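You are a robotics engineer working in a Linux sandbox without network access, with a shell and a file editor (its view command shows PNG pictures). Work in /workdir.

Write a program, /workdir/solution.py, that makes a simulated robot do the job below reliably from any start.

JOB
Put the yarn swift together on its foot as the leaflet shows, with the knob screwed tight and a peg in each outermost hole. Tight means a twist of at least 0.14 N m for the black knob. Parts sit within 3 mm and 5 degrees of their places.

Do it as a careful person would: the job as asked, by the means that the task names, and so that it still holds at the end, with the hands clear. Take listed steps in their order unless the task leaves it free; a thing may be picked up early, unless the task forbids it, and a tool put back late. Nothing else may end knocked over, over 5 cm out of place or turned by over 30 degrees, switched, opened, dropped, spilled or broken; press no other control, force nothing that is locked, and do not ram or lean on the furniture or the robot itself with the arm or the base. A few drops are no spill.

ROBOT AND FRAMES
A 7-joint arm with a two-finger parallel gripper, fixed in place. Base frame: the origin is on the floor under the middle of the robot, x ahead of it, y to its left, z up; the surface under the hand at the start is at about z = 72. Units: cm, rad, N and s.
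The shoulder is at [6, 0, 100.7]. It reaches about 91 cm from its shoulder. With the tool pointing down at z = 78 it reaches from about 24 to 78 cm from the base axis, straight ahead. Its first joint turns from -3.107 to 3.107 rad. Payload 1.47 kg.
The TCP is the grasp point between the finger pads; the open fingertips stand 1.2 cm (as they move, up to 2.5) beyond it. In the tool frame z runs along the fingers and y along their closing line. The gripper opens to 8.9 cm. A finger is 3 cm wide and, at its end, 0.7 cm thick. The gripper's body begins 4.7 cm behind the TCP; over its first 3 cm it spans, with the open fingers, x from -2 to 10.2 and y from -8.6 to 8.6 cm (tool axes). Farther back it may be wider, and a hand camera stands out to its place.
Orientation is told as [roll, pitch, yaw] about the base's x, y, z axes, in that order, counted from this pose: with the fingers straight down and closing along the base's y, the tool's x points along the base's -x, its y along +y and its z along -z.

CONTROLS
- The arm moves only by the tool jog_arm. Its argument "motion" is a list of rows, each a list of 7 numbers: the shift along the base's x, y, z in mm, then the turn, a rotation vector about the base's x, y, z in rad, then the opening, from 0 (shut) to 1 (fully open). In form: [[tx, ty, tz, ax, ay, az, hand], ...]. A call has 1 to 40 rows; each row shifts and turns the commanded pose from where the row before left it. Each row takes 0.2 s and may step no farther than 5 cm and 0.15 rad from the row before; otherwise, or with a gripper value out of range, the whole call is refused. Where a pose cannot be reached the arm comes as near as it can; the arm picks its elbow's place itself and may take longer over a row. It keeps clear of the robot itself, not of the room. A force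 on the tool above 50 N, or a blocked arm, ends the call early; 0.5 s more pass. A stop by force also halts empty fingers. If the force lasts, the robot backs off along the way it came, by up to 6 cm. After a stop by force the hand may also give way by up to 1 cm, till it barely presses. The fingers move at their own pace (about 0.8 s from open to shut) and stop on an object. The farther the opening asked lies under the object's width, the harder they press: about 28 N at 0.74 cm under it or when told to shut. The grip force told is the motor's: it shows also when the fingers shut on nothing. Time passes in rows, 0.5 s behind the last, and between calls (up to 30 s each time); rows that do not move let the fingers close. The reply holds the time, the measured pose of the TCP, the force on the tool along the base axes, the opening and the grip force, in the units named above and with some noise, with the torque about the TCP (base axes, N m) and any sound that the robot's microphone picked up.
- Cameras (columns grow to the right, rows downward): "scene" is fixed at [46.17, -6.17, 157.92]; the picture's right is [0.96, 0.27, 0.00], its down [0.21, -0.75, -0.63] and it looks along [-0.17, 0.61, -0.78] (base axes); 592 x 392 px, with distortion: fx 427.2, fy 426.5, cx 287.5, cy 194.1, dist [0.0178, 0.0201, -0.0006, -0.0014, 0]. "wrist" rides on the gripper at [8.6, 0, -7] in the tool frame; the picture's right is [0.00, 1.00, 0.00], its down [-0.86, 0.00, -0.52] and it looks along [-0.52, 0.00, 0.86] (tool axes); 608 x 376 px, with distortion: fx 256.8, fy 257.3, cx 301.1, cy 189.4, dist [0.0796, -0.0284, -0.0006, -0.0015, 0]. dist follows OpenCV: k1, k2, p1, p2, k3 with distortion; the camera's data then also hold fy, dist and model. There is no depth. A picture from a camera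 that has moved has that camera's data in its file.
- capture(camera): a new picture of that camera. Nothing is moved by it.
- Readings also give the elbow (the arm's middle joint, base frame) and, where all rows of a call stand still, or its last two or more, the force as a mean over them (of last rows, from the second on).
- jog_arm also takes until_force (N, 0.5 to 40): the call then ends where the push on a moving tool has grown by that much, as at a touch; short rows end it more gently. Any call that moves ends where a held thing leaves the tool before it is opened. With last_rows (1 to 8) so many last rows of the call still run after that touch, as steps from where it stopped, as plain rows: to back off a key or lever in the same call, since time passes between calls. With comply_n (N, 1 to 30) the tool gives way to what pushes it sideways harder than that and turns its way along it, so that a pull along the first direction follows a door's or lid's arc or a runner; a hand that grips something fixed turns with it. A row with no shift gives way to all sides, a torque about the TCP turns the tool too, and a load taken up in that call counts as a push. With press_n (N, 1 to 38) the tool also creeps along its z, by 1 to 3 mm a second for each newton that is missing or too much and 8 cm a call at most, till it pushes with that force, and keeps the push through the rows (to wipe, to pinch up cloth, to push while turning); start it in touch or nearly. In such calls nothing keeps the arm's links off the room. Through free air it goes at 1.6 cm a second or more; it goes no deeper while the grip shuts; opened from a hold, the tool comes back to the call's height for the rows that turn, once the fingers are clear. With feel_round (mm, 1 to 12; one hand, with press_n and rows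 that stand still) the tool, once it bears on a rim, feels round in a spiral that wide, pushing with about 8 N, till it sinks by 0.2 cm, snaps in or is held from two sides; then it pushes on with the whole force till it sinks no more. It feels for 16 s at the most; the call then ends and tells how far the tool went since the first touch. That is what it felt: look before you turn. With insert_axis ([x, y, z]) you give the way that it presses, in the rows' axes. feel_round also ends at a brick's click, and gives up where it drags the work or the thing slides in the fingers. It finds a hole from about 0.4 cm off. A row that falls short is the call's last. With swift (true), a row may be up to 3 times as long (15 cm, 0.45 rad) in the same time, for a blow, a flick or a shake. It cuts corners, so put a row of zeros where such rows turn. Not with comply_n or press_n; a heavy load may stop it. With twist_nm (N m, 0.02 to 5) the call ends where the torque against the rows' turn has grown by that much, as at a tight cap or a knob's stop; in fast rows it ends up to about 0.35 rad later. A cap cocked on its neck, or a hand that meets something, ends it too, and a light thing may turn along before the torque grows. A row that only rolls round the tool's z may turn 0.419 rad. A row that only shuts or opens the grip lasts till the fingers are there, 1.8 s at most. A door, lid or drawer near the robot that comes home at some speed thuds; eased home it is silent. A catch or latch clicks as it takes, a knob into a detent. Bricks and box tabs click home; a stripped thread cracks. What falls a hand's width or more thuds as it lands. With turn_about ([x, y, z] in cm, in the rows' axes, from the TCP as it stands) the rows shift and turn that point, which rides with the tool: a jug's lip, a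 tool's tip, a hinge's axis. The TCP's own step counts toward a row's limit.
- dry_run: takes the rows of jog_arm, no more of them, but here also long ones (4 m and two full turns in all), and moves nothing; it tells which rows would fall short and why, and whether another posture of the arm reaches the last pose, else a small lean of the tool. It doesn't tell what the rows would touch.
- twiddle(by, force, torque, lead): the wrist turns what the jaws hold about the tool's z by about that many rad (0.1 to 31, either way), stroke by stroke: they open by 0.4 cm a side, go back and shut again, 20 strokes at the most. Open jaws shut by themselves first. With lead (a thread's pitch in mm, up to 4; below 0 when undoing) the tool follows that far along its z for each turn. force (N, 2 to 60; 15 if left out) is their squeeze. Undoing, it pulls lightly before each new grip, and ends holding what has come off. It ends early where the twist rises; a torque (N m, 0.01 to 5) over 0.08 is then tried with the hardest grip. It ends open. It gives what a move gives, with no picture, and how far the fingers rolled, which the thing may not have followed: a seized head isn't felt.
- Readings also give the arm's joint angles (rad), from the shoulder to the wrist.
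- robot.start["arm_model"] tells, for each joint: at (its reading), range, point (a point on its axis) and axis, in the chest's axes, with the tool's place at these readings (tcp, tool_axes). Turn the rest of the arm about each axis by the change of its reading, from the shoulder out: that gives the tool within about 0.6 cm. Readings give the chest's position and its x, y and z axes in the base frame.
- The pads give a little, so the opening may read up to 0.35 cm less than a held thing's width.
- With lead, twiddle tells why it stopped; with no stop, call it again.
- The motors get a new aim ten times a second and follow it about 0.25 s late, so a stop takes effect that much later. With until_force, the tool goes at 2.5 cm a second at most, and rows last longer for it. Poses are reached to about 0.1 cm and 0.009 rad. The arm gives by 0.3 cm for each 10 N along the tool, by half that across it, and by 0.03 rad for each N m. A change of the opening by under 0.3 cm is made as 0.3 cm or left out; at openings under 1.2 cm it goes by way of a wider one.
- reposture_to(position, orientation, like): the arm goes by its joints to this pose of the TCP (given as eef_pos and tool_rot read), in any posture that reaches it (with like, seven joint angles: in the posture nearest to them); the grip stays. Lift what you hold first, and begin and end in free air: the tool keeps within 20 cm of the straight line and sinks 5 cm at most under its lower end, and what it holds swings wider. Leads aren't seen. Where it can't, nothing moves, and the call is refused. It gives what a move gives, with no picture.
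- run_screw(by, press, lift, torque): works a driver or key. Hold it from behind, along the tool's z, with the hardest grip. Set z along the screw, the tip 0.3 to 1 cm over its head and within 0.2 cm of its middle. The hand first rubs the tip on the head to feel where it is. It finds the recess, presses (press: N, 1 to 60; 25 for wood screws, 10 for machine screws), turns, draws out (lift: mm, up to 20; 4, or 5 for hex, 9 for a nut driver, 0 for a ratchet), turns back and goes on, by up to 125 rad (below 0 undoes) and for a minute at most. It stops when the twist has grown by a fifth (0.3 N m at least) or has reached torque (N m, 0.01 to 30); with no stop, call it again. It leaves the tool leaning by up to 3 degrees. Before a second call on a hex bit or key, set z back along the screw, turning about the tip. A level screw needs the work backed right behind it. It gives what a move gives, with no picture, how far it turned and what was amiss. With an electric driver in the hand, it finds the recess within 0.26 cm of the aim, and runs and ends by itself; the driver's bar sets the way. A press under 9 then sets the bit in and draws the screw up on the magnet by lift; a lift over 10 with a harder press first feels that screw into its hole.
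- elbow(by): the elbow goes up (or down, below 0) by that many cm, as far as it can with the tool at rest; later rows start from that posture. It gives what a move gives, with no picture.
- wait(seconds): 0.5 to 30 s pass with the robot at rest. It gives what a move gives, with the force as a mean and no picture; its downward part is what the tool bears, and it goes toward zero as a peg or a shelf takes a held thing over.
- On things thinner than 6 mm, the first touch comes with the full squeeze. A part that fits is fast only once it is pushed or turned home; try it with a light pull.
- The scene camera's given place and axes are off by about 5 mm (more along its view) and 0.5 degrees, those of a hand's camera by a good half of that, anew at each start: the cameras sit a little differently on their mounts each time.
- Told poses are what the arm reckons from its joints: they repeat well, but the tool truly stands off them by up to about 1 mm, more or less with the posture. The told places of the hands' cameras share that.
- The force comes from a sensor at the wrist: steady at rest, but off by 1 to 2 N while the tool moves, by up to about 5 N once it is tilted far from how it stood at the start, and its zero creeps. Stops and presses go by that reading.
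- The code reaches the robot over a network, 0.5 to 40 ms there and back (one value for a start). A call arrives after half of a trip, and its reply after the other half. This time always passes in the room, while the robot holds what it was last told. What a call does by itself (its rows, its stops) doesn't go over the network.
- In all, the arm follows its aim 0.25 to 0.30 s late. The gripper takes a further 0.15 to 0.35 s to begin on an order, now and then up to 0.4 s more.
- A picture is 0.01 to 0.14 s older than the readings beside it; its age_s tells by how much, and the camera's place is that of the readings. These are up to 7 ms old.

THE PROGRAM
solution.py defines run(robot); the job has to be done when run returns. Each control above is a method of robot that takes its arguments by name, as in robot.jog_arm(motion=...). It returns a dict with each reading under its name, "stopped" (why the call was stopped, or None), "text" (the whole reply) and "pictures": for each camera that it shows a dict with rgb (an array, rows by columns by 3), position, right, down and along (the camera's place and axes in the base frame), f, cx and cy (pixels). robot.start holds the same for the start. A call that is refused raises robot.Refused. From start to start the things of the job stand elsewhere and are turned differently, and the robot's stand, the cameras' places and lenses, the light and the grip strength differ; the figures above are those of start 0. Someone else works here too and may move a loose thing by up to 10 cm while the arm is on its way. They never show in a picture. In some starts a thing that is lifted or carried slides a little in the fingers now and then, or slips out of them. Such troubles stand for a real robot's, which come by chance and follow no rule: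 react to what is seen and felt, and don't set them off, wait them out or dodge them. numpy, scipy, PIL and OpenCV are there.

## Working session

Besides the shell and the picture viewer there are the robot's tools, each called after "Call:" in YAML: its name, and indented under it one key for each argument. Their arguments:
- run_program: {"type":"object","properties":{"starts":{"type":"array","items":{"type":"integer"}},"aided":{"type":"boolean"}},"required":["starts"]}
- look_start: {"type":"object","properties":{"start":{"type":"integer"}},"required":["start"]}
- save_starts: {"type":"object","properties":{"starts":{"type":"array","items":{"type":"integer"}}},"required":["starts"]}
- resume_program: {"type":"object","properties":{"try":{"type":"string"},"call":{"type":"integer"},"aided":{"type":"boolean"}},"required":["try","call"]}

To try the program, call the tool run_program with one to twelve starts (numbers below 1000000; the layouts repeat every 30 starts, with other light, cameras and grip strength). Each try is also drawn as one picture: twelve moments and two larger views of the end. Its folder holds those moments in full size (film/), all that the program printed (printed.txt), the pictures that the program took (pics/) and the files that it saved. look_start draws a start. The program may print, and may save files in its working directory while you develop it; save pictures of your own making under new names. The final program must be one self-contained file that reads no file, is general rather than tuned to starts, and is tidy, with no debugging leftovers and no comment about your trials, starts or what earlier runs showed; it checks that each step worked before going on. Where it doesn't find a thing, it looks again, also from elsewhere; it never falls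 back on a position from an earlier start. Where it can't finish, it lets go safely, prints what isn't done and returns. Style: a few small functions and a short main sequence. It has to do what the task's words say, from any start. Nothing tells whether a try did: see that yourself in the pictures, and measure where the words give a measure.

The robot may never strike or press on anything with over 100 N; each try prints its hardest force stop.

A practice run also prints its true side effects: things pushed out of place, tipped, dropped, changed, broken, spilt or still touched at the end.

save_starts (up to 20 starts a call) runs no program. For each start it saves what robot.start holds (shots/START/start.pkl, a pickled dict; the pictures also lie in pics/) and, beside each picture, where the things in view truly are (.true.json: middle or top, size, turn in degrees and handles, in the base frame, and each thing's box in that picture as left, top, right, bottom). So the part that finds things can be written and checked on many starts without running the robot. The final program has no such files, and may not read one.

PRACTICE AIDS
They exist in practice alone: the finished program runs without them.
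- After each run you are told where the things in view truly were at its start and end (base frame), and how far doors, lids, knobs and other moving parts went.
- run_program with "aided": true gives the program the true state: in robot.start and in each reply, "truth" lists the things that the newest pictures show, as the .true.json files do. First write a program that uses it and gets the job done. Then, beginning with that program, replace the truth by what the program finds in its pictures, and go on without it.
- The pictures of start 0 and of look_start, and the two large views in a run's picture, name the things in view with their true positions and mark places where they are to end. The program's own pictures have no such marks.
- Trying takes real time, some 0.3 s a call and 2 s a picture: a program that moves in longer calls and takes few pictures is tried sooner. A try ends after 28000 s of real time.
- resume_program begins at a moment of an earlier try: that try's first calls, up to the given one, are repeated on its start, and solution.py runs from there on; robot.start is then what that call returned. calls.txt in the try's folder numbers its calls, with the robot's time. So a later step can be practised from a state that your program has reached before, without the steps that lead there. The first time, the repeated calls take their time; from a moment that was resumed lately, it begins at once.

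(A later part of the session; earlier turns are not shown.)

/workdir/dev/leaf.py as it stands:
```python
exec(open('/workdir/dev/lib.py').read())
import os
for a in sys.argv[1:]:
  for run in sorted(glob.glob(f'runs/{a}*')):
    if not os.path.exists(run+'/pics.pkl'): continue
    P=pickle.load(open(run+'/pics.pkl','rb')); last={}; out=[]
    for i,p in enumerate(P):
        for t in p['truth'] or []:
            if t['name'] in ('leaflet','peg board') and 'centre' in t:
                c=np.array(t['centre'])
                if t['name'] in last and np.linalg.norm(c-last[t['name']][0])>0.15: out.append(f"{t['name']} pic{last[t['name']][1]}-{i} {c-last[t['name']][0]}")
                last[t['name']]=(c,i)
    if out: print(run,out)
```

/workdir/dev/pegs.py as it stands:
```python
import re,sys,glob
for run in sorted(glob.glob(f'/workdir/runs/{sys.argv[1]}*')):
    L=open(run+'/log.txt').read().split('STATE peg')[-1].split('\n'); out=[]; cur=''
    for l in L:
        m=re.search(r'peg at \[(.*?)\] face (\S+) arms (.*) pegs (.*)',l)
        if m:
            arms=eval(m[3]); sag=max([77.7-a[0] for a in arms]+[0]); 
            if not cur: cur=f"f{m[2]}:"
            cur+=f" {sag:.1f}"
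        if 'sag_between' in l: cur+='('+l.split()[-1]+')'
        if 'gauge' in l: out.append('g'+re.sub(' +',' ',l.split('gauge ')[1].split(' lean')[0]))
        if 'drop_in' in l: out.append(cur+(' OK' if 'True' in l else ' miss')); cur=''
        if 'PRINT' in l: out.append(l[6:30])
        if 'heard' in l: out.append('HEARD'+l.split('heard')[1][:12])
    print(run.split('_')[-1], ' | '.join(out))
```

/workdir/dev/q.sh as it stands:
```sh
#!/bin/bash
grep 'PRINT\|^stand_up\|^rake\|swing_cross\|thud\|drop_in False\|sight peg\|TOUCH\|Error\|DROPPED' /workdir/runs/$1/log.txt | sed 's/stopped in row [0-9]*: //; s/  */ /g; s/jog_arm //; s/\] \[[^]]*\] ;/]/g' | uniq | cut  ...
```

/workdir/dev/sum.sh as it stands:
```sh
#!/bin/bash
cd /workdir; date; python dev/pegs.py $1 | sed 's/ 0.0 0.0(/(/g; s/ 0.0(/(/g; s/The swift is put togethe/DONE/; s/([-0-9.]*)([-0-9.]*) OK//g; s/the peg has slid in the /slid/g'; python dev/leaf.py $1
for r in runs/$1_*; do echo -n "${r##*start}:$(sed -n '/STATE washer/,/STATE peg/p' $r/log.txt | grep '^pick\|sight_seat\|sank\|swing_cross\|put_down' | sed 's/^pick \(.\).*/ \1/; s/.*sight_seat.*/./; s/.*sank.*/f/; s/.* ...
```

Call:
run_program:
  starts: [310,405,452,409,351,381,348,420,345,400,392,442]
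  aided: true

```text
start 310: the program ran to its end; ended at 948 s after 360 calls; force stops 0; side effects: none; picture: runs/119_start310/film.png
truly, at the start (base frame, cm): brass washer middle [58.9, 16.4, 73.4], turned -42.0 degrees; dark swift arm middle [36.4, 55.1, 72.9], turned -43.0 degrees; pale swift arm middle [29.4, 60.1, 72.9], turned -53.0 degrees; swift peg middle [71.6, 27.6, 77.5], turned -42.0 degrees; swift peg middle [68.8, 30.2, 77.5], turned -42.0 degrees; swift peg middle [69.1, 24.8, 77.5], turned -42.0 degrees; swift peg middle [66.3, 27.4, 77.5], turned -42.0 degrees; black knob middle [54.9, 44.6, 73.0], turned 6.0 degrees
truly, at the end (base frame, cm): dark swift arm middle [48.4, 37.1, 78.6], turned 15.0 degrees; pale swift arm middle [48.4, 37.1, 78.6], turned -75.0 degrees; swift peg middle [64.1, 41.2, 83.0], turned 12.0 degrees; swift peg middle [32.7, 33.1, 83.0], turned 93.0 degrees; swift peg middle [52.6, 21.4, 83.0], turned -58.0 degrees; swift peg middle [44.3, 52.8, 83.0], turned -28.0 degrees; black knob middle [48.4, 37.1, 80.6], turned 78.0 degrees; peg board middle [61.9, 19.8, 73.0], turned -42.0 degrees; leaflet middle [70.9, 53.4, 85.3], turned -47.0 degrees
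the knob does not find its seat; looking again
the peg has slid in the fingers; looking again
The swift is put together.

start 405: the program ran to its end; ended at 842 s after 330 calls; force stops 0; side effects: none; picture: runs/119_start405/film.png
truly, at the start (base frame, cm): brass washer middle [43.6, 16.1, 73.4], turned -41.0 degrees; dark swift arm middle [20.7, 53.7, 72.9], turned -47.0 degrees; pale swift arm middle [15.1, 59.3, 72.9], turned -39.0 degrees; swift peg middle [56.0, 27.7, 77.5], turned -41.0 degrees; swift peg middle [53.1, 30.2, 77.5], turned -41.0 degrees; swift peg middle [53.6, 24.8, 77.5], turned -41.0 degrees; swift peg middle [50.7, 27.3, 77.5], turned -41.0 degrees; black knob middle [42.4, 39.9, 73.0], turned -28.0 degrees; peg board middle [46.5, 19.5, 73.0], turned -41.0 degrees
truly, at the end (base frame, cm): dark swift arm middle [34.3, 37.2, 78.6], turned 15.0 degrees; pale swift arm middle [34.3, 37.2, 78.6], turned -75.0 degrees; swift peg middle [18.7, 32.9, 83.0], turned 83.0 degrees; swift peg middle [50.0, 41.5, 83.0], turned 35.0 degrees; swift peg middle [30.0, 52.8, 83.0], turned -75.0 degrees; swift peg middle [38.6, 21.5, 83.0], turned -65.0 degrees; black knob middle [34.3, 37.1, 80.6], turned -89.0 degrees; peg board middle [46.5, 19.5, 73.0], turned -41.0 degrees; leaflet middle [57.0, 52.4, 85.3], turned -44.0 degrees
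the peg has slid in the fingers; looking again
The swift is put together.

start 452: the program ran to its end; ended at 1635 s after 665 calls; force stops 0; side effects: none; picture: runs/119_start452/film.png
truly, at the start (base frame, cm): brass washer middle [48.3, 31.1, 73.4], turned -51.0 degrees; dark swift arm middle [22.7, 63.1, 72.9], turned -48.0 degrees; pale swift arm middle [19.6, 71.3, 72.9], turned -47.0 degrees; swift peg middle [62.5, 40.3, 77.5], turned -51.0 degrees; swift peg middle [60.1, 43.2, 77.5], turned -51.0 degrees; swift peg middle [59.6, 37.9, 77.5], turned -51.0 degrees; swift peg middle [57.2, 40.8, 77.5], turned -51.0 degrees; black knob middle [38.1, 60.8, 73.0], turned 179.0 degrees
truly, at the end (base frame, cm): dark swift arm middle [37.9, 47.8, 78.6], turned 63.0 degrees; pale swift arm middle [37.9, 47.8, 78.6], turned -25.0 degrees; swift peg middle [52.4, 40.5, 83.0], turned -26.0 degrees; swift peg middle [23.4, 55.0, 83.0], turned 41.0 degrees; swift peg middle [31.3, 64.3, 72.9], turned -44.0 degrees; swift peg middle [44.6, 62.5, 83.0], turned -143.0 degrees; black knob middle [37.8, 47.7, 80.6], turned -138.0 degrees; peg board middle [51.7, 33.9, 73.0], turned -51.0 degrees; leaflet middle [60.0, 63.3, 85.3], turned -42.0 degrees; light switch rocker middle [74.6, 64.7, 119.3], turned to 7.0 degrees (shut -7.0, open 7.0)
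truly, parts that move: light switch rocker turns from -7 (shut) to 7 (open) degrees: 7 at the start, 7 to 7 on the way, 7 at the end
the peg has slid in the fingers; looking again
the peg has slid in the fingers; looking again
the peg has slid in the fingers; looking again
the peg has slid in the fingers; looking again
a part slipped out of the fingers; looking again
a part slipped out of the fingers; looking again
a part slipped out of the fingers; looking again
the peg has slid in the fingers; looking again
the peg has slid in the fingers; looking again
the peg has slid in the fingers; looking again
a part slipped out of the fingers; looking again
Not done: peg (the peg does not go into its place)

start 409: the program ran to its end; ended at 962 s after 379 calls; force stops 0; side effects: none; picture: runs/119_start409/film.png
truly, at the start (base frame, cm): brass washer middle [53.3, 20.7, 73.4], turned -23.0 degrees; dark swift arm middle [35.3, 39.4, 72.9], turned -18.0 degrees; pale swift arm middle [28.8, 56.4, 72.9], turned -39.0 degrees; swift peg middle [61.5, 35.6, 77.5], turned -23.0 degrees; swift peg middle [58.0, 37.0, 77.5], turned -23.0 degrees; swift peg middle [60.1, 32.1, 77.5], turned -23.0 degrees; swift peg middle [56.5, 33.5, 77.5], turned -23.0 degrees; black knob middle [53.5, 6.9, 73.0], turned -93.0 degrees
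truly, at the end (base frame, cm): dark swift arm middle [44.9, 33.5, 78.6], turned -45.0 degrees; pale swift arm middle [44.9, 33.5, 78.6], turned -135.0 degrees; swift peg middle [33.5, 22.1, 83.0], turned -68.0 degrees; swift peg middle [56.5, 45.0, 83.0], turned -82.0 degrees; swift peg middle [33.4, 44.9, 83.0], turned 3.0 degrees; swift peg middle [56.4, 22.0, 83.0], turned -37.0 degrees; black knob middle [44.9, 33.6, 80.6], turned -58.0 degrees; peg board middle [55.4, 24.1, 73.0], turned -22.0 degrees; leaflet middle [65.3, 52.3, 85.3], turned -46.0 degrees; light switch rocker middle [81.7, 50.6, 119.3], turned to 7.0 degrees (shut -7.0, open 7.0)
truly, parts that move: light switch rocker turns from -7 (shut) to 7 (open) degrees: 7 at the start, 7 to 7 on the way, 7 at the end
a part slipped out of the fingers; looking again
a part slipped out of the fingers; looking again
a part slipped out of the fingers; looking again
the peg has slid in the fingers; looking again
the peg has slid in the fingers; looking again
The swift is put together.

start 351: the program ran to its end; ended at 704 s after 264 calls; force stops 0; side effects: none; picture: runs/119_start351/film.png
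truly, at the start (base frame, cm): brass washer middle [34.6, 25.1, 73.4], turned -45.0 degrees; dark swift arm middle [13.3, 60.8, 72.9], turned -43.0 degrees; pale swift arm middle [14.9, 70.7, 72.9], turned -43.0 degrees; swift peg middle [47.9, 35.7, 77.5], turned -45.0 degrees; swift peg middle [45.3, 38.4, 77.5], turned -45.0 degrees; swift peg middle [45.2, 33.0, 77.5], turned -45.0 degrees; swift peg middle [42.6, 35.7, 77.5], turned -45.0 degrees; black knob middle [23.4, 28.3, 73.0], turned -62.0 degrees; peg board middle [37.8, 28.3, 73.0], turned -45.0 degrees; leaflet middle [50.0, 58.9, 85.3], turned -49.0 degrees
truly, at the end (base frame, cm): dark swift arm middle [27.3, 44.2, 78.6], turned 22.0 degrees; pale swift arm middle [27.3, 44.2, 78.6], turned -68.0 degrees; swift peg middle [42.3, 50.2, 83.0], turned -24.0 degrees; swift peg middle [12.2, 38.2, 83.0], turned 27.0 degrees; swift peg middle [21.3, 59.3, 83.0], turned 7.0 degrees; swift peg middle [33.3, 29.1, 83.0], turned -64.0 degrees; black knob middle [27.2, 44.2, 80.6], turned -111.0 degrees; peg board middle [37.8, 28.3, 73.0], turned -45.0 degrees; leaflet middle [50.0, 58.9, 85.3], turned -49.0 degrees
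The swift is put together.

start 381: the program ran to its end; ended at 764 s after 303 calls; force stops 0; side effects: none; picture: runs/119_start381/film.png
truly, at the start (base frame, cm): brass washer middle [34.6, 25.1, 73.4], turned -45.0 degrees; dark swift arm middle [13.3, 60.8, 72.9], turned -43.0 degrees; pale swift arm middle [14.9, 70.7, 72.9], turned -43.0 degrees; swift peg middle [47.9, 35.7, 77.5], turned -45.0 degrees; swift peg middle [45.3, 38.4, 77.5], turned -45.0 degrees; swift peg middle [45.2, 33.0, 77.5], turned -45.0 degrees; swift peg middle [42.6, 35.7, 77.5], turned -45.0 degrees; black knob middle [23.4, 28.3, 73.0], turned -62.0 degrees; peg board middle [37.8, 28.3, 73.0], turned -45.0 degrees; leaflet middle [50.0, 58.9, 85.3], turned -49.0 degrees
truly, at the end (base frame, cm): dark swift arm middle [27.3, 44.2, 78.6], turned 22.0 degrees; pale swift arm middle [27.3, 44.2, 78.6], turned -67.0 degrees; swift peg middle [42.2, 50.6, 83.0], turned 67.0 degrees; swift peg middle [12.4, 37.9, 83.0], turned 28.0 degrees; swift peg middle [21.1, 59.2, 83.0], turned 9.0 degrees; swift peg middle [33.5, 29.3, 83.0], turned -63.0 degrees; black knob middle [27.2, 44.2, 80.6], turned -108.0 degrees; peg board middle [37.8, 28.3, 73.0], turned -45.0 degrees; leaflet middle [50.0, 58.9, 85.3], turned -49.0 degrees
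The swift is put together.

start 348: the program ran to its end; ended at 733 s after 280 calls; force stops 0; side effects: none; picture: runs/119_start348/film.png
truly, at the start (base frame, cm): brass washer middle [42.2, 29.1, 73.4], turned -33.0 degrees; dark swift arm middle [28.6, 47.2, 72.9], turned 176.0 degrees; pale swift arm middle [28.6, 71.4, 72.9], turned -46.0 degrees; swift peg middle [53.1, 42.2, 77.5], turned -33.0 degrees; swift peg middle [49.9, 44.2, 77.5], turned -33.0 degrees; swift peg middle [51.0, 39.0, 77.5], turned -33.0 degrees; swift peg middle [47.8, 41.1, 77.5], turned -33.0 degrees; black knob middle [44.8, 15.8, 73.0], turned 9.0 degrees
truly, at the end (base frame, cm): dark swift arm middle [37.8, 40.6, 78.6], turned 53.0 degrees; pale swift arm middle [37.8, 40.6, 78.6], turned -37.0 degrees; swift peg middle [25.0, 50.5, 83.0], turned 39.0 degrees; swift peg middle [50.7, 30.7, 83.0], turned -31.0 degrees; swift peg middle [28.0, 27.8, 83.0], turned -112.0 degrees; swift peg middle [47.7, 53.5, 83.0], turned -61.0 degrees; black knob middle [37.8, 40.7, 80.6], turned 41.0 degrees; peg board middle [44.6, 32.9, 73.0], turned -33.0 degrees; leaflet middle [59.4, 57.1, 85.3], turned -46.0 degrees
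The swift is put together.

start 420: the program ran to its end; ended at 2230 s after 813 calls; force stops 0; side effects: none; picture: runs/119_start420/film.png
truly, at the start (base frame, cm): brass washer middle [39.5, 27.6, 73.4], turned -49.0 degrees; dark swift arm middle [20.6, 54.2, 72.9], turned -18.0 degrees; pale swift arm middle [19.4, 80.5, 72.9], turned -40.0 degrees; swift peg middle [53.5, 37.2, 77.5], turned -49.0 degrees; swift peg middle [51.0, 40.1, 77.5], turned -49.0 degrees; swift peg middle [50.6, 34.7, 77.5], turned -49.0 degrees; swift peg middle [48.1, 37.6, 77.5], turned -49.0 degrees; black knob middle [24.1, 33.7, 73.0], turned 82.0 degrees
truly, at the end (base frame, cm): dark swift arm middle [30.8, 47.8, 78.6], turned 21.0 degrees; pale swift arm middle [30.8, 47.8, 78.6], turned -67.0 degrees; swift peg middle [16.2, 56.2, 72.9], turned -59.0 degrees; swift peg middle [15.9, 41.4, 83.0], turned 24.0 degrees; swift peg middle [24.9, 62.9, 83.0], turned -68.0 degrees; swift peg middle [36.6, 32.7, 83.0], turned -68.0 degrees; black knob middle [30.8, 47.7, 80.6], turned -14.0 degrees; peg board middle [42.9, 30.5, 73.0], turned -49.0 degrees; leaflet middle [53.8, 63.0, 85.3], turned -43.0 degrees; light switch rocker middle [67.6, 64.7, 119.3], turned to 7.0 degrees (shut -7.0, open 7.0)
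truly, parts that move: light switch rocker turns from -7 (shut) to 7 (open) degrees: 7 at the start, 7 to 7 on the way, 7 at the end
the peg has slid in the fingers; looking again
the peg has slid in the fingers; looking again
the peg has slid in the fingers; looking again
jog_arm was refused: row 26 steps farther than a row can; nothing moved; looking again
jog_arm was refused: row 32 steps farther than a row can; nothing moved; looking again
jog_arm was refused: row 31 steps farther than a row can; nothing moved; looking again
jog_arm was refused: row 30 steps farther than a row can; nothing moved; looking again
jog_arm was refused: row 28 steps farther than a row can; nothing moved; looking again
jog_arm was refused: row 28 steps farther than a row can; nothing moved; looking again
jog_arm was refused: row 26 steps farther than a row can; nothing moved; looking again
jog_arm was refused: row 33 steps farther than a row can; nothing moved; looking again
the hand did not get where it should; looking again
the fingers missed the peg; looking again
jog_arm was refused: row 31 steps farther than a row can; nothing moved; looking again
the fingers missed the peg; looking again
a part slipped out of the fingers; looking again
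Not done: peg (the peg does not go into its place)

start 345: the program ran to its end; ended at 784 s after 299 calls; force stops 0; side effects: none; picture: runs/119_start345/film.png
truly, at the start (base frame, cm): brass washer middle [43.6, 16.1, 73.4], turned -41.0 degrees; dark swift arm middle [20.7, 53.7, 72.9], turned -47.0 degrees; pale swift arm middle [15.1, 59.3, 72.9], turned -39.0 degrees; swift peg middle [56.0, 27.7, 77.5], turned -41.0 degrees; swift peg middle [53.1, 30.2, 77.5], turned -41.0 degrees; swift peg middle [53.6, 24.8, 77.5], turned -41.0 degrees; swift peg middle [50.7, 27.3, 77.5], turned -41.0 degrees; black knob middle [42.4, 39.9, 73.0], turned -28.0 degrees; peg board middle [46.5, 19.5, 73.0], turned -41.0 degrees; leaflet middle [57.0, 52.4, 85.3], turned -44.0 degrees
truly, at the end (base frame, cm): dark swift arm middle [34.3, 37.1, 78.6], turned -76.0 degrees; pale swift arm middle [34.3, 37.1, 78.6], turned 14.0 degrees; swift peg middle [18.6, 33.1, 83.0], turned 95.0 degrees; swift peg middle [50.0, 41.0, 83.0], turned 33.0 degrees; swift peg middle [30.4, 52.8, 83.0], turned -28.0 degrees; swift peg middle [38.1, 21.3, 83.0], turned -56.0 degrees; black knob middle [34.3, 37.1, 80.6], turned -91.0 degrees; peg board middle [46.5, 19.5, 73.0], turned -41.0 degrees; leaflet middle [57.0, 52.4, 85.3], turned -44.0 degrees
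The swift is put together.

start 400: the program ran to its end; ended at 796 s after 304 calls; force stops 0; side effects: none; picture: runs/119_start400/film.png
truly, at the start (base frame, cm): brass washer middle [58.9, 16.4, 73.4], turned -42.0 degrees; dark swift arm middle [36.4, 55.1, 72.9], turned -43.0 degrees; pale swift arm middle [29.4, 60.1, 72.9], turned -53.0 degrees; swift peg middle [71.6, 27.6, 77.5], turned -42.0 degrees; swift peg middle [68.8, 30.2, 77.5], turned -42.0 degrees; swift peg middle [69.1, 24.8, 77.5], turned -42.0 degrees; swift peg middle [66.3, 27.4, 77.5], turned -42.0 degrees; black knob middle [54.9, 44.6, 73.0], turned 6.0 degrees; peg board middle [61.9, 19.8, 73.0], turned -42.0 degrees
truly, at the end (base frame, cm): dark swift arm middle [48.5, 37.2, 78.6], turned 16.0 degrees; pale swift arm middle [48.5, 37.2, 78.6], turned -73.0 degrees; swift peg middle [64.0, 41.8, 83.0], turned 24.0 degrees; swift peg middle [33.0, 32.5, 83.0], turned 95.0 degrees; swift peg middle [44.0, 52.8, 83.0], turned -27.0 degrees; swift peg middle [52.9, 21.6, 83.0], turned -57.0 degrees; black knob middle [48.4, 37.1, 80.6], turned 78.0 degrees; peg board middle [61.9, 19.8, 73.0], turned -42.0 degrees; leaflet middle [70.9, 53.4, 85.3], turned -47.0 degrees; light switch rocker middle [85.2, 54.1, 119.3], turned to 7.0 degrees (shut -7.0, open 7.0)
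truly, parts that move: light switch rocker turns from -7 (shut) to 7 (open) degrees: 7 at the start, 7 to 7 on the way, 7 at the end
The swift is put together.

start 392: the program ran to its end; ended at 732 s after 282 calls; force stops 0; side effects: none; picture: runs/119_start392/film.png
truly, at the start (base frame, cm): brass washer middle [48.3, 31.1, 73.4], turned -51.0 degrees; dark swift arm middle [22.7, 63.1, 72.9], turned -48.0 degrees; pale swift arm middle [19.6, 71.3, 72.9], turned -47.0 degrees; swift peg middle [62.5, 40.3, 77.5], turned -51.0 degrees; swift peg middle [60.1, 43.2, 77.5], turned -51.0 degrees; swift peg middle [59.6, 37.9, 77.5], turned -51.0 degrees; swift peg middle [57.2, 40.8, 77.5], turned -51.0 degrees; black knob middle [38.1, 60.8, 73.0], turned 179.0 degrees
truly, at the end (base frame, cm): dark swift arm middle [37.9, 47.7, 78.6], turned -67.0 degrees; pale swift arm middle [37.9, 47.7, 78.6], turned 23.0 degrees; swift peg middle [52.8, 54.0, 83.0], turned 12.0 degrees; swift peg middle [22.9, 41.5, 83.0], turned 91.0 degrees; swift peg middle [31.6, 62.7, 83.0], turned -18.0 degrees; swift peg middle [44.2, 32.8, 83.0], turned -68.0 degrees; black knob middle [37.8, 47.7, 80.6], turned -139.0 degrees; peg board middle [51.7, 33.9, 73.0], turned -51.0 degrees; leaflet middle [60.0, 63.3, 85.3], turned -42.0 degrees
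the peg has slid in the fingers; looking again
The swift is put together.

start 442: the program ran to its end; ended at 794 s after 309 calls; force stops 0; side effects: none; picture: runs/119_start442/film.png
truly, at the start (base frame, cm): brass washer middle [58.6, 16.3, 73.4], turned -45.0 degrees; dark swift arm middle [36.2, 53.1, 72.9], turned -44.0 degrees; pale swift arm middle [35.6, 61.7, 72.9], turned 131.0 degrees; swift peg middle [71.9, 27.0, 77.5], turned -45.0 degrees; swift peg middle [69.2, 29.7, 77.5], turned -45.0 degrees; swift peg middle [69.2, 24.3, 77.5], turned -45.0 degrees; swift peg middle [66.5, 27.0, 77.5], turned -45.0 degrees; black knob middle [53.1, 47.1, 73.0], turned -102.0 degrees; peg board middle [61.8, 19.5, 73.0], turned -45.0 degrees
truly, at the end (base frame, cm): dark swift arm middle [48.5, 37.1, 78.6], turned 24.0 degrees; pale swift arm middle [48.4, 37.1, 78.6], turned 116.0 degrees; swift peg middle [55.0, 22.2, 83.0], turned -40.0 degrees; swift peg middle [41.9, 51.9, 83.0], turned 10.0 degrees; swift peg middle [63.1, 44.1, 83.0], turned -9.0 degrees; swift peg middle [33.8, 30.1, 83.0], turned 35.0 degrees; black knob middle [48.4, 37.1, 80.6], turned -74.0 degrees; peg board middle [61.8, 19.5, 73.0], turned -45.0 degrees; leaflet middle [71.2, 50.7, 85.3], turned -46.0 degrees; light switch rocker middle [85.2, 54.1, 119.3], turned to 7.0 degrees (shut -7.0, open 7.0)
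truly, parts that move: light switch rocker turns from -7 (shut) to 7 (open) degrees: 7 at the start, 7 to 7 on the way, 7 at the end
the knob has moved; looking again
The swift is put together.
```

```bash
cd /workdir && cat tmp/src_098/*.py > solution.py; dev/sum.sh 114; cat tmp/first_all.txt
```

```text
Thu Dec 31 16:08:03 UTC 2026
runs/114_*: | 
213 [1.] LEAF 6.5
checked 154sed: can't read runs/114_*/log.txt: No such file or directory
```

```bash
cd /workdir; md5sum solution.py; dev/sum.sh 119 | cut -c1-420; echo; dev/q.sh 119_start452 70 | cut -c1-130
```

```text
d7ac8f0d692656bc4d5a2df4c29761bd  solution.py
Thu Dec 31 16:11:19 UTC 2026
start310 f-90:(-0.03) | f90:(-0.02) | slid | f-90: 0.0 0.0(0.03) | f60:(0.02) | DONE
start345 f-90:(0.01) | f90:(0.02) | f-90:(0.03) | f90:(-0.04) | DONE
start348 f-70:(0.02) | f90:(0.04) | f-90:(-0.04) | f90:(0.02) | DONE
start351 f90:(-0.04) | f-90:(-0.03) | f-90:(0.02) | f90:(-0.02) | DONE
start381 f90:(0.03) | f-90:(0.02) | f-90:(0.01) | f90:(0.02) | DONE
start392 f-90:(-0.00) | f90:(-0.01) | slid | f-90:(-0.01) | f80:(0.08) | DONE
start400 f-90:(0.08) | f90: 0.0 0.1(-0.02) | f-90:(-0.00) | f70:(0.01) | DONE
start405 slid | f-90:(0.02) | f90:(0.00) | f-90:(-0.00) | f90:(-0.03) | DONE
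start409 f-90:(0.04) | slid | f90:(0.02) | f90:(0.02) | slid | f-80:(-0.05) | DONE
start420 f-90:(0.05) | f90:(0.04) | slid | slid | slid | f-90:(-0.00) | jog_arm was refused: row | jog_arm was refused: row | jog_arm was refused: row | jog_arm was refused: row | jog_arm was refused: row | jog_arm was refused: row | jog_arm was refused: row | jog_arm was refused: row | the hand did not get whe | the fingers missed the p | jog_arm was refused: row | the fingers missed the p | a part slipped out of th
start442 f60:(-0.06) | f-90:(0.01) | f-90:(0.00) | f90:(0.07) | DONE
start452 slid | f-90:(-0.02) | f90:(0.02) | slid | slid | slid | f-90:(0.04) | f90:(0.02) | a part slipped out of th | a part slipped out of th | a part slipped out of th | slid | slid | slid | f40:(0.06) | a part slipped out of th | Not done: peg (the peg d
runs/119_start409 ['peg board pic17-19 [ 0.2 -0.5  0. ]', 'peg board pic23-24 [ 0.2 -0.3  0. ]']
310: w. kP d.f p. k...P k. | 345: w.f kP d. p. k. | 348: w.f d... p. k. | 351: w.f d.f p. k. | 381: w.... d.f p.f k. | 392: w.f d. p. k. | 400: w.f kP d..f p.ff k.f | 405: w. kP d. p. k. | 409: w w w. d d. p.f k. | 420: w.f d. p. k. | 442: w. d. p. k SWING k. | 452: w. d.f p. k. | 

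 sight peg [57.16 40.83 72.5 ] [60.12 43.25 72.5 ] [59.56 37.9 72.5 ] [62.55 40.28 72.5 ]
 [35] t=79.0 [37.91, 47.79, 79.68] F [-0.1, -0.1, 0.5] w 3.4 TOUCH 
 sight peg [57.19 40.81 72.5 ] [60.14 43.21 72.5 ] [59.57 37.86 72.5 ] [62.58 40.25 72.5 ]
 [66] t=149.4 [38.57, 45.98, 82.43] F [-0.2, -0.2, 0.0] w 2.6 TOUCH 
 [67] t=150.6 [38.57, 45.98, 82.43] F [-0.3, -0.6, 0.4] w 2.6 TOUCH 
 sight peg [57.18 40.83 72.5 ] [60.14 43.24 72.5 ] [59.58 37.88 72.5 ] [62.57 40.27 72.5 ]
 [97] t=217.1 [34.61, 46.4, 81.66] F [0.4, 0.1, -1.0] w 2.6 TOUCH 
 sight peg [57.19 40.82 72.5 ] [60.14 43.22 72.5 ] [59.59 37.85 72.5 ] [62.57 40.26 72.5 ]
 [122] t=270.9 [37.88, 47.74, 83.63] F [-0.1, 0.0, 0.3] w 3.08 TOUCH 
 [123] t=272.0 [37.88, 47.74, 83.63] F [-0.1, 0.0, 0.1] w 3.08 TOUCH 
 [124] t=273.1 [37.88, 47.74, 83.63] F [0.0, -0.1, 0.2] w 3.08 TOUCH 
 [125] t=274.1 [37.88, 47.73, 83.63] F [-0.4, 0.5, 0.0] w 3.08 TOUCH 
 [126] t=275.5 [37.88, 47.73, 83.63] F [0.6, -0.6, -0.1] w 3.08 TOUCH 
 sight peg [57.18 40.83 72.5 ] [60.13 43.25 72.5 ] [59.6 37.88 72.5 ] [62.57 40.28 72.5 ]
PRINT the peg has slid in the fingers; looking again
 sight peg [57.18 40.83 72.5 ] [60.14 43.23 72.5 ] [59.58 37.89 72.5 ] [62.6 40.34 72.5 ]
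 sight peg [60.16 43.24 72.5 ] [62.57 40.35 72.5 ] [57.21 40.86 72.5 ]
 sight peg [60.13 43.24 72.5 ] [62.55 40.35 72.5 ] [31.32 63.98 73. ] ASTRAY t90 [ 0.07 -0.03 0.07] ; [44.02 3
PRINT the peg has slid in the fingers; looking again
 sight peg [60.17 43.2 72.5 ] [62.53 40.33 72.5 ] [31.3 63.99 73.05] ASTRAY t91 [ 0.06 -0.04 0.09] ; [44. 32.4
PRINT the peg has slid in the fingers; looking again
 sight peg [60.23 43.17 72.5 ] [62.56 40.34 72.5 ] [31.31 64.01 72.96] ASTRAY t91 [ 0.07 -0.01 -0.01] ; [44.02
PRINT the peg has slid in the fingers; looking again
 sight peg [60.23 43.22 72.5 ] [62.55 40.33 72.5 ] [44.02 32.41 73.07] ASTRAY t90 [-0.03 -0.02 0.16] ; [23.36 
 sight peg [62.54 40.35 72.5 ] [31.29 63.97 72.99] ASTRAY t90 [ 0.05 -0.05 0.07] ; [44.01 32.45 73.1 ] ASTRAY 
 sight peg [44.02 32.4 73. ] ASTRAY t90 [-0.03 -0.04 0.12] ; [31.25 63.92 72.98] ASTRAY t90 [-0. -0.1 0.05] ;
 swing_cross 140.07765888965739
 sight peg [44. 32.47 73.05] ASTRAY t90 [-0.04 -0.01 0.14] ; [32.61 65.39 72.93] ASTRAY t89 [1.42 1.31 0.09] ;
stand_up peg
PRINT a part slipped out of the fingers; looking again
 sight peg [12.55 52.09 72.98] ASTRAY t90 [ 0.07 -0.04 0.08] ;
 sight peg [12.56 52.14 72.99] ASTRAY t90 [ 0.07 -0. 0.09] ; [31.38 63.93 73.37] ASTRAY t93 [ 0.11 -0.06 0.23]
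stand_up peg
 sight peg [18.83 46.28 73.16] ASTRAY t91 [-0.01 -0. 0.2 ] ; [32.46 65.23 72.94] ASTRAY t90 [1.25 1.16 0.06] ;
stand_up peg
PRINT a part slipped out of the fingers; looking again
 sight peg [18.22 47.42 73.17] ASTRAY t91 [ 0.01 -0.02 0.23] ; [32.48 65.21 72.94] ASTRAY t89 [1.28 1.14 0.1 ]
stand_up peg
PRINT a part slipped out of the fingers; looking again
 sight peg [17.73 48.01 73.18] ASTRAY t91 [-0.02 0.02 0.21] ; [32.45 65.23 72.87] ASTRAY t89 [1.26 1.15 0.05] 
stand_up peg
 [504] t=1279.7 [61.79, 38.21, 82.15] F [0.2, 0.7, 0.3] w 1.77 TOUCH 
 sight peg [62.52 40.34 72.5 ] [32.51 65.21 72.93] ASTRAY t89 [1.28 1.17 0.08] ;
PRINT the peg has slid in the fingers; looking again
 sight peg [62.52 40.27 72.5 ] [32.76 65.51 73.01] ASTRAY t90 [1.56 1.44 0.11] ;
PRINT the peg has slid in the fingers; looking again
 sight peg [62.49 40.35 72.5 ] [32.47 65.19 72.89] ASTRAY t89 [1.25 1.15 0.04] ;
PRINT the peg has slid in the fingers; looking again
 sight peg [62.57 40.22 72.5 ] [32.64 65.37 72.8 ] ASTRAY t89 [1.42 1.32 0.02] ;
 sight peg [32.76 65.59 73. ] ASTRAY t90 [1.58 1.49 0.08] ;
 swing_cross 155.04755658132902
 sight peg [31.29 63.96 73.01] ASTRAY t90 [ 0.05 -0.07 0.1 ] ;
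stand_up peg
PRINT a part slipped out of the fingers; looking again
 sight peg [34.86 67.88 72.96] ASTRAY t90 [ 0.09 -0.02 0.04] ;
PRINT Not done: peg (the peg does not go into its place)
```

```bash
cd /workdir && sed -n '/STATE peg/,$p' runs/119_start420/log.txt | grep -v 'measure\|is_seated\|find_cross\|sag_\|centred\|peg at\|sight_hole' | sed 's/stopped in row [0-9]*: //; s/  */ /g' | awk '/^survey/{s=1;c=0} {if(s&&/ pic /&&c<3){c++;next} print}' | cut -c1-135 | sed -n 1,95p
```

```text
STATE peg 149
pick peg
 [151] pic 37 [43.71, 34.67, 92.57] [0.004, 0.101, -1.571]
 [153] pic 38 [57.68, 34.45, 92.65] [0.0, 0.1, -1.571]
 [155] pic 39 [50.78, 34.67, 87.07] [-0.004, 0.002, -2.443]
 [156] jog_arm t=541.0 [50.6, 34.66, 82.57] F [0.4, 0.2, -0.5] w 2.75 
insert
 [160] pic 40 [25.92, 63.01, 92.08] [-0.003, 0.0, -2.906]
 [163] pic 41 [27.1, 63.55, 90.05] [0.004, -0.009, -2.914]
 [164] jog_arm t=556.1 [27.1, 63.57, 89.04] F [0.0, 0.5, -0.2] w 1.68 
 [165] pic 42 [27.1, 63.57, 89.04] [0.004, -0.009, -2.914]
 [166] jog_arm t=558.6 [27.14, 63.58, 88.67] F [0.0, 0.1, -0.4] w 1.68 
 [167] pic 43 [27.14, 63.58, 88.67] [0.004, -0.009, -2.914]
 [168] jog_arm t=561.5 [27.12, 63.56, 88.18] F [0.0, 0.1, -0.9] w 1.64 
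 [169] pic 44 [27.12, 63.56, 88.18] [0.004, -0.009, -2.914]
 drop_in True
 let_go peg [27.12 63.46 78.11] F [0.0, 0.1, -0.9]
survey peg
 sight peg [51.09 39.93 72.5 ] [ 0.09 -0.17 0. ] ; [53.56 37.07 72.5 ] [ 0.06 -0.13 0. ] ; [48.23 37.45 72.5 ] [ 0.13 -0.15 0. ] ;
pick peg
 [181] pic 48 [43.66, 42.79, 92.59] [0.003, -0.002, -2.449]
 [183] pic 49 [52.72, 32.11, 92.61] [0.004, -0.002, -2.444]
 [185] pic 50 [48.23, 37.51, 87.09] [-0.002, 0.0, -2.44]
 [186] jog_arm t=600.1 [48.25, 37.49, 82.53] F [0.2, 0.2, -0.6] w 2.79 
insert
 [190] pic 51 [33.54, 31.64, 92.03] [0.0, 0.002, -2.906]
 [198] pic 52 [34.65, 32.01, 89.89] [0.016, -0.007, -2.915]
 [199] jog_arm t=623.5 [34.69, 32.04, 88.94] F [0.0, 0.3, -0.6] w 1.68 
 [200] pic 53 [34.69, 32.04, 88.94] [0.016, -0.007, -2.915]
 [201] jog_arm t=625.8 [34.67, 32.07, 88.65] F [-0.1, 0.1, -0.6] w 1.68 
 [202] pic 54 [34.67, 32.07, 88.65] [0.016, -0.007, -2.915]
 [203] jog_arm t=628.7 [34.63, 32.07, 88.18] F [-0.1, 0.5, -0.6] w 1.68 
 [204] pic 55 [34.63, 32.07, 88.18] [0.016, -0.007, -2.915]
 drop_in True
 let_go peg [34.54 31.97 78.15] F [-0.1, 0.5, -0.6]
survey peg
 sight peg [51.08 39.95 72.5 ] [ 0.08 -0.15 0. ] ; [53.54 37.07 72.5 ] [ 0.04 -0.13 0. ] ;
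pick peg
 [216] pic 59 [57.09, 43.17, 92.56] [0.003, 0.003, 2.62]
 [218] pic 60 [50.07, 30.99, 92.66] [-0.005, 0.0, 2.62]
 [220] pic 61 [53.52, 37.12, 87.05] [0.0, -0.004, 2.613]
 [221] jog_arm t=664.7 [53.53, 37.11, 82.54] F [-0.1, 0.5, -0.7] w 2.75 
insert
 [225] pic 62 [15.28, 42.74, 92.06] [-0.005, 0.002, -1.339]
PRINT the peg has slid in the fingers; looking again
put_down
 [227] pic 63 [53.26, 37.28, 85.86] [0.04, -0.05, 2.628]
 [230] jog_arm t=689.6 [53.67, 37.19, 82.99] F [-0.2, 0.2, -0.5] w 1.68 TOUCH 
 [231] jog_arm t=690.8 [53.67, 37.19, 82.99] F [0.3, 0.2, -0.2] w 1.68 TOUCH 
 [232] jog_arm t=707.9 [53.91, 37.13, 82.64] F [0.1, 0.9, 2.1] w 1.68 [0.21, -0.06, -0.35]
 [234] pic 64 [52.46, 37.65, 85.89] [0.045, 0.037, 2.639]
 [238] jog_arm t=720.5 [54.43, 36.76, 82.38] F [-0.2, 0.7, -0.2] w 1.64 TOUCH 
 [239] jog_arm t=721.6 [54.45, 36.76, 82.38] F [-0.2, 0.6, -0.2] w 1.64 TOUCH 
 [240] jog_arm t=738.8 [54.68, 36.55, 82.26] F [0.7, 1.7, 2.2] w 1.72 [0.2, -0.21, -0.12]
 [242] pic 65 [53.25, 37.21, 85.09] [-0.026, -0.032, 2.637]
 [247] jog_arm t=753.1 [54.39, 36.72, 82.28] F [-0.1, 0.5, 0.0] w 1.64 TOUCH 
 [248] jog_arm t=754.2 [54.39, 36.72, 82.28] F [-0.1, 0.5, 0.1] w 1.64 TOUCH 
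 [249] jog_arm t=771.3 [54.59, 36.66, 82.18] F [0.0, 1.8, 2.8] w 1.72 [0.18, -0.07, -0.09]
 let_go peg [53.8 37.1 73.36] F [0.0, 1.8, 2.8]
survey peg
 sight peg [51.03 39.86 72.5 ] [ 0.03 -0.14 0. ] ; [54.26 36.79 72.5 ] [-0.04 -0.11 -1.5 ] ;
pick peg
 [261] pic 69 [55.51, 43.69, 92.54] [0.002, -0.002, 2.969]
 [263] pic 70 [53.11, 29.88, 92.7] [-0.002, 0.0, 2.967]
 [265] pic 71 [54.24, 36.81, 87.03] [-0.002, 0.0, 2.967]
 [266] jog_arm t=812.7 [54.21, 36.84, 82.56] F [-0.3, 0.2, -0.3] w 2.83 
insert
 [270] pic 72 [15.47, 42.6, 92.05] [-0.005, -0.002, -1.339]
PRINT the peg has slid in the fingers; looking again
put_down
 [272] pic 73 [53.05, 36.98, 84.96] [0.019, 0.008, 2.972]
 [278] jog_arm t=841.9 [54.25, 36.81, 82.57] F [-0.1, 0.6, 0.1] w 1.68 TOUCH 
 [279] jog_arm t=843.0 [54.19, 36.8, 82.57] F [-0.4, 0.3, 0.1] w 1.68 TOUCH 
 [280] jog_arm t=860.2 [54.43, 37.1, 82.35] F [-1.0, 0.5, 3.4] w 1.64 [0.18, 0.28, -0.19]
 [282] pic 74 [52.9, 36.98, 84.73] [0.016, -0.005, 2.974]
 [289] jog_arm t=877.2 [54.24, 36.9, 82.34] F [-0.1, 0.3, 0.0] w 1.64 TOUCH 
 [290] jog_arm t=878.3 [54.27, 36.9, 82.34] F [-0.1, 0.2, 0.1] w 1.64 TOUCH 
 [291] jog_arm t=895.5 [54.45, 37.18, 82.31] F [-1.2, 0.1, 3.7] w 1.64 [0.17, 0.26, -0.06]
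 [293] pic 75 [53.04, 37.06, 84.54] [-0.012, 0.009, 2.978]
 [298] jog_arm t=908.2 [54.26, 36.92, 82.3] F [-0.5, 0.9, -0.3] w 1.64 TOUCH 
 [299] jog_arm t=909.3 [54.26, 36.92, 82.3] F [-0.5, 0.9, 0.1] w 1.64 TOUCH 
 [300] jog_arm t=926.4 [54.51, 37.1, 82.24] F [-1.3, -0.5, 3.6] w 1.64 [0.21, 0.19, -0.05]
 let_go peg [54.43 36.99 73.97] F [-1.3, -0.5, 3.6]
survey peg
 sight peg [51.07 39.95 72.5 ] [ 0.07 -0.15 0. ] ; [44.79 39.87 75.15] ASTRAY t97 [ 0.77 -0.27 -0.13] ;
pick peg
 [312] pic 79 [46.6, 45.25, 92.55] [0.004, 0.0, -2.445]
 [314] pic 80 [55.54, 34.58, 92.6] [-0.005, 0.006, -2.443]
 [316] pic 81 [51.06, 40.02, 87.07] [-0.002, -0.007, -2.442]
 [317] jog_arm t=969.0 [51.07, 40.0, 82.59] F [-0.5, 0.4, -0.2] w 2.79 
insert
 [321] pic 82 [15.44, 42.7, 92.1] [-0.002, 0.003, -1.335]
PRINT the peg has slid in the fingers; looking again
put_down
 [323] pic 83 [50.11, 39.32, 86.44] [0.077, 0.005, -2.445]
```

```bash
cd /workdir && sed -n '/STATE peg/,$p' runs/119_start452/log.txt | sed 's/stopped in row [0-9]*: //; s/  */ /g' | awk '/^insert/{n++} n==3' | grep -v 'is_seated' | cut -c1-190 | head -32; grep -c heard runs/119_start452/log.txt;  grep heard runs/119_start452/log.txt | cut -c1-150
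```

```text
insert
 [216] pic 59 [42.87, 32.23, 92.02] [-0.007, -0.003, -2.757]
 measure peg [42.83 32.41 81.94] ang -158.0 tilt 0.9 moved [-0.05 0.1 0.04] share 0.90 views 1 | err [0.05 0.03 0.04] truetilt 1
 measure peg [42.81 32.4 81.9 ] ang -158.0 tilt 0.9 moved [-0.07 0.09 0. ] share 0.90 views 1 | err [0.03 0.03 0. ] truetilt 1
 measure pale [37.82 47.74 77.7 ] ang -67.8 tilt 0.0 moved [-0.05 0. 0. ] share 0.60 views 1 | err [0.02 0.04 0. ] truetilt 0
 centred_on_hole [43.95 32.73 78. ] shift [ 0.02 -0. 0. ] False
 sight_hole [43.96 32.71 78. ] shift [ 0.03 -0.02 0. ]
 [219] pic 60 [43.89, 32.7, 90.03] [0.012, 0.0, -2.758]
 peg at [-0.01 -0.01 1.91] face 90 arms [[77.7, 79.5], [77.7, 79.5]] pegs [(83.0, 0), (84.9, 0)]
 measure peg [44.01 32.69 79.93] ang -158.0 tilt 0.6 moved [0.01 0.08 0.02] share 0.91 views 1 | err [ 0.05 -0.01 0.03] truetilt 0
 [220] jog_arm t=618.3 [43.9, 32.69, 89.17] F [-0.3, 0.0, -0.4] w 1.68 
 [221] pic 61 [43.9, 32.69, 89.17] [0.012, 0.0, -2.758]
 peg at [-0. -0.02 1.05] face 90 arms [[77.7, 79.5], [77.7, 79.5]] pegs [(83.0, 0), (84.1, 0)]
 sag_between 0.02
 [222] jog_arm t=621.0 [43.93, 32.71, 88.74] F [-0.2, 0.1, -0.3] w 1.68 
 [223] pic 62 [43.93, 32.71, 88.74] [0.012, 0.0, -2.758]
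 peg at [0.03 0. 0.62] face 90 arms [[77.7, 79.5], [77.7, 79.5]] pegs [(83.0, 0), (83.6, 0)]
 sag_between 0.04
 [224] jog_arm t=623.9 [43.95, 32.75, 88.28] F [-0.2, 0.1, -0.2] w 1.68 
 [225] pic 63 [43.95, 32.75, 88.28] [0.012, 0.0, -2.758]
 peg at [0.05 0.04 0.16] face 90 arms [[77.7, 79.5], [77.7, 79.5]] pegs [(83.0, 0), (83.2, 0)]
 sag_between 0.03
 drop_in True
 let_go peg [44.01 32.76 78.16] F [-0.2, 0.1, -0.2]
survey peg
 [231] pic 64 [20.09, 57.85, 105.97] [0.003, 0.002, -0.721]
 [233] pic 65 [36.97, 51.28, 106.05] [0.0, 0.118, -2.285]
 [235] pic 66 [49.39, 33.62, 105.99] [0.002, 0.0, 2.421]
 find_cross [116.]
 measure foot [37.82 47.72 72. ] ang 0.0 tilt 0.0 moved [ 0.02 -0.03 0. ] share 0.58 views 3 
 measure cross [37.87 47.72 77.7 ] ang 115.4 tilt 0.0 moved [ 0.05 -0. 0. ] share 0.78 views 3 | err [0.07 0.02 0. ] truetilt 0
 measure peg [31.38 62.5 78.02] ang 115.4 tilt 0.6 moved [0.45 0.14 0.02] share 0.13 views 3 | err [ 3.63 1.98 10.12] truetilt 90
0
```

```bash
cd /workdir && for s in 452 420; do echo $s; grep -B14 'PRINT the peg has slid' runs/119_start$s/log.txt | grep 'measure peg.*views 1\|PRINT' | sed 's/  */ /g; s/measure peg//; s/ang [-0-9.]* //' | awk '/PRINT/{print best; best=""; b=0; next} {match($0,/share [0-9.]+/); s=substr($0,RSTART+6,4)+0; if(s>b){b=s;best=$0}}' | cut -c1-150; done; grep 'measure peg.*views 1' runs/119_start420/log.txt | sed -n 1,8p | cut -c1-170
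```

```text
452
  [62.57 40.31 72.5 ] tilt 0.0 moved [0.01 0.01 0. ] share 0.94 views 1 | err [0.07 0.01 0. ] truetilt 0
  [60.11 43.24 72.5 ] tilt 0.0 moved [-0. -0.01 0. ] share 0.99 views 1 | err [0.01 0.04 0. ] truetilt 0
  [60.17 43.24 72.5 ] tilt 0.0 moved [ 0.01 -0. 0. ] share 0.99 views 1 | err [-0.03 0.04 0. ] truetilt 0
  [60.21 43.2 72.5 ] tilt 0.0 moved [0.01 0.01 0. ] share 0.91 views 1 | err [0.01 0. 0. ] truetilt 0
  [48.86 58.91 82.11] tilt 3.3 moved [ 0.59 -0.03 0.13] share 0.94 views 1 | err [ 0.07 -0.03 0. ] truetilt 3
  [62.59 40.31 72.5 ] tilt 0.0 moved [0.01 0. 0. ] share 0.92 views 1 | err [0.09 0.01 0. ] truetilt 0
  [48.82 58.81 81.99] tilt 3.0 moved [ 0.53 -0.06 0.01] share 0.94 views 1 | err [ 0.06 0.04 -0.01] truetilt 3
420
  [15. 42.24 82.61] tilt 3.8 moved [-0.47 0.51 -0.41] share 0.99 views 1 | err [ 0.16 -0.66 -0.5 ] truetilt 2
  [15.36 42.56 83.51] tilt 0.9 moved [-0.07 -0.01 0.52] share 0.99 views 1 | err [ 0.04 -0.04 0.01] truetilt 1
  [14.85 42.49 82.16] tilt 4.1 moved [-0.57 -0.18 0.16] share 0.99 views 1 | err [ 0.1 -0.13 -0.05] truetilt 4
    measure peg [50.68 34.64 72.5 ] ang 0.0 tilt 0.0 moved [-0.01  0.01  0.  ] share 0.81 views 1 | err [ 0.08 -0.06  0.  ] truetilt 0
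    measure peg [26.   63.   82.03] ang -166.5 tilt 0.4 moved [ 0.02 -0.06  0.02] share 1.00 views 1 | err [ 0.08 -0.13  0.03] truetilt 0
    measure peg [25.99 63.   82.01] ang -166.5 tilt 0.4 moved [ 0.01 -0.06  0.  ] share 1.00 views 1 | err [ 0.07 -0.13  0.01] truetilt 0
    measure peg [27.12 63.47 80.01] ang -167.0 tilt 0.2 moved [ 0.04 -0.04  0.03] share 1.00 views 1 | err [ 0.02 -0.11  0.01] truetilt 0
    measure peg [48.18 37.49 72.5 ] ang 0.0 tilt 0.0 moved [-0.    0.02  0.  ] share 0.82 views 1 | err [ 0.08 -0.11  0.  ] truetilt 0
    measure peg [33.52 31.72 82.  ] ang -166.5 tilt 0.8 moved [0.02 0.09 0.  ] share 0.93 views 1 | err [-0.   -0.05  0.  ] truetilt 1
    measure peg [33.52 31.72 82.  ] ang -166.5 tilt 0.8 moved [0.02 0.09 0.  ] share 0.93 views 1 | err [-0.   -0.05  0.  ] truetilt 1
    measure peg [34.62 31.88 79.85] ang -167.0 tilt 0.3 moved [ 0.07  0.06 -0.01] share 0.93 views 1 | err [ 0.01 -0.1   0.05] truetilt 0
```

```bash
cd /workdir && sed -n '/\[323\] pic/,$p' runs/119_start420/log.txt | grep -v 'measure\|is_seated\|find_cross\|sag_\|centred\|peg at\|sight_hole' | sed 's/stopped in row [0-9]*: //; s/  */ /g' | awk '/^survey/{s=1;c=0;next} {if(s&&/ pic /&&c<3){c++;next} print}' | cut -c1-125 > tmp/l420.txt; grep -n 'refused' tmp/l420.txt | head -2; awk '/refused/{n++} n<1' tmp/l420.txt | tail -14; echo ...; awk '/refused/{n++} n>=8' tmp/l420.txt | head -48
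```

```text
43:PRINT jog_arm was refused: row 26 steps farther than a row can; nothing moved; looking again
58:PRINT jog_arm was refused: row 32 steps farther than a row can; nothing moved; looking again
 [387] jog_arm t=1135.5 [15.08, 43.82, 88.31] F [-0.1, 0.6, -0.6] w 1.68 
 [388] pic 103 [15.08, 43.82, 88.31] [0.013, 0.003, -1.334]
 drop_in True
 let_go peg [15.16 43.81 78.11] F [-0.1, 0.6, -0.6]
 sight peg [53.67 37.19 75.11] ASTRAY t95 [ 0.1 -0.18 -0.02] ;
stand_up peg
pick peg
 [401] pic 107 [42.97, 33.0, 86.48] [0.0, 0.3, -0.29]
 [403] pic 108 [47.0, 46.49, 86.49] [0.0, 0.3, -0.29]
 [405] pic 109 [45.07, 39.88, 81.26] [0.003, 0.398, -0.298]
 grip 0.66 lean 0.4 h 8.9
 [406] jog_arm t=1177.4 [45.12, 39.84, 76.76] F [-0.5, 0.5, -0.3] w 2.75 
 best_way (array([49.64, 35.77, 81.31]), array([-0.87, 1.12, 3.14]))
put_down
...
PRINT jog_arm was refused: row 33 steps farther than a row can; nothing moved; looking again
put_down
 [621] jog_arm t=1751.8 [45.07, 39.38, 76.99] F [0.0, -0.1, -0.3] w 1.72 
 let_go peg [53.85 38.46 75.07] F [0.0, -0.1, -0.3]
 [631] elbow t=1773.7 [29.98, 51.18, 105.96] F [0.3, 0.2, -0.5] w 8.84 
 sight peg
 [634] elbow t=1782.7 [42.01, 33.25, 105.96] F [0.0, 0.4, -0.4] w 8.84 
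 [637] pic 170 [10.73, 44.45, 95.02] [0.002, 0.002, -0.042]
 [639] elbow t=1795.7 [10.69, 44.47, 105.93] F [0.1, -0.1, -0.6] w 8.84 
 [641] pic 171 [27.91, 49.74, 106.02] [0.004, 0.122, -1.614]
 [644] pic 172 [48.66, 43.85, 94.98] [-0.007, -0.007, 3.103]
 sight peg [54.85 38.39 74.55] ASTRAY t95 [ 0.98 -0.36 -0.62] ;
stand_up peg
pick peg
 [646] pic 173 [45.72, 31.93, 85.92] [0.002, 0.604, -0.072]
 [648] pic 174 [45.74, 45.11, 85.95] [0.002, 0.604, -0.072]
 [650] pic 175 [45.08, 39.38, 81.34] [-0.005, 0.499, -0.082]
 grip 0.5 lean 0.5 h 8.8
 [651] jog_arm t=1828.9 [45.09, 39.43, 76.85] F [0.0, -0.4, -0.8] w 2.83 
 best_way (array([49.67, 35.73, 81.31]), array([-0.87, 1.02, 3.14]))
put_down
PRINT the hand did not get where it should; looking again
put_down
 [657] jog_arm t=1847.3 [45.06, 39.44, 76.82] F [-0.2, -0.2, -0.7] w 1.76 
 let_go peg [53.94 38.71 75.01] F [-0.2, -0.2, -0.7]
 sight peg
 [669] elbow t=1877.8 [42.02, 33.3, 106.0] F [-0.3, 0.0, -0.7] w 8.88 
 [672] pic 179 [10.62, 44.41, 94.98] [0.002, 0.003, -0.045]
 [675] pic 180 [27.85, 49.81, 106.03] [0.0, 0.115, -1.607]
 [676] elbow t=1894.3 [27.85, 49.8, 106.03] F [-0.3, -0.1, -1.0] w 8.88 
 [679] pic 181 [48.57, 43.89, 95.02] [0.002, -0.004, 3.097]
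 sight peg [54.88 38.39 74.49] ASTRAY t96 [ 1.02 -0.41 -0.7 ] ;
stand_up peg
pick peg
 [681] pic 182 [45.32, 46.16, 85.33] [-0.002, 0.003, 3.067]
 [683] pic 183 [44.21, 32.24, 85.31] [0.005, -0.002, 3.058]
 [685] pic 184 [53.58, 38.58, 81.45] [-0.005, 0.1, 3.058]
 grip 0.32 lean 0.1 h 1.7
 [686] jog_arm t=1918.5 [53.6, 38.58, 76.99] F [-0.3, 0.2, -1.0] w 2.79 
PRINT the fingers missed the peg; looking again
 [691] elbow t=1927.7 [53.56, 38.59, 105.99] F [-0.3, -0.1, -0.8] w 8.84 
 sight peg
 [700] pic 188 [10.65, 44.44, 95.03] [0.005, -0.002, -0.044]
 [703] pic 189 [27.9, 49.77, 105.95] [-0.005, 0.122, -1.604]
 [706] pic 190 [48.61, 43.9, 94.98] [-0.004, 0.002, 3.101]
 sight peg [53.63 38.51 74.71] ASTRAY t97 [-0.02 -0.3 -0.61] ;
stand_up peg
pick peg
```

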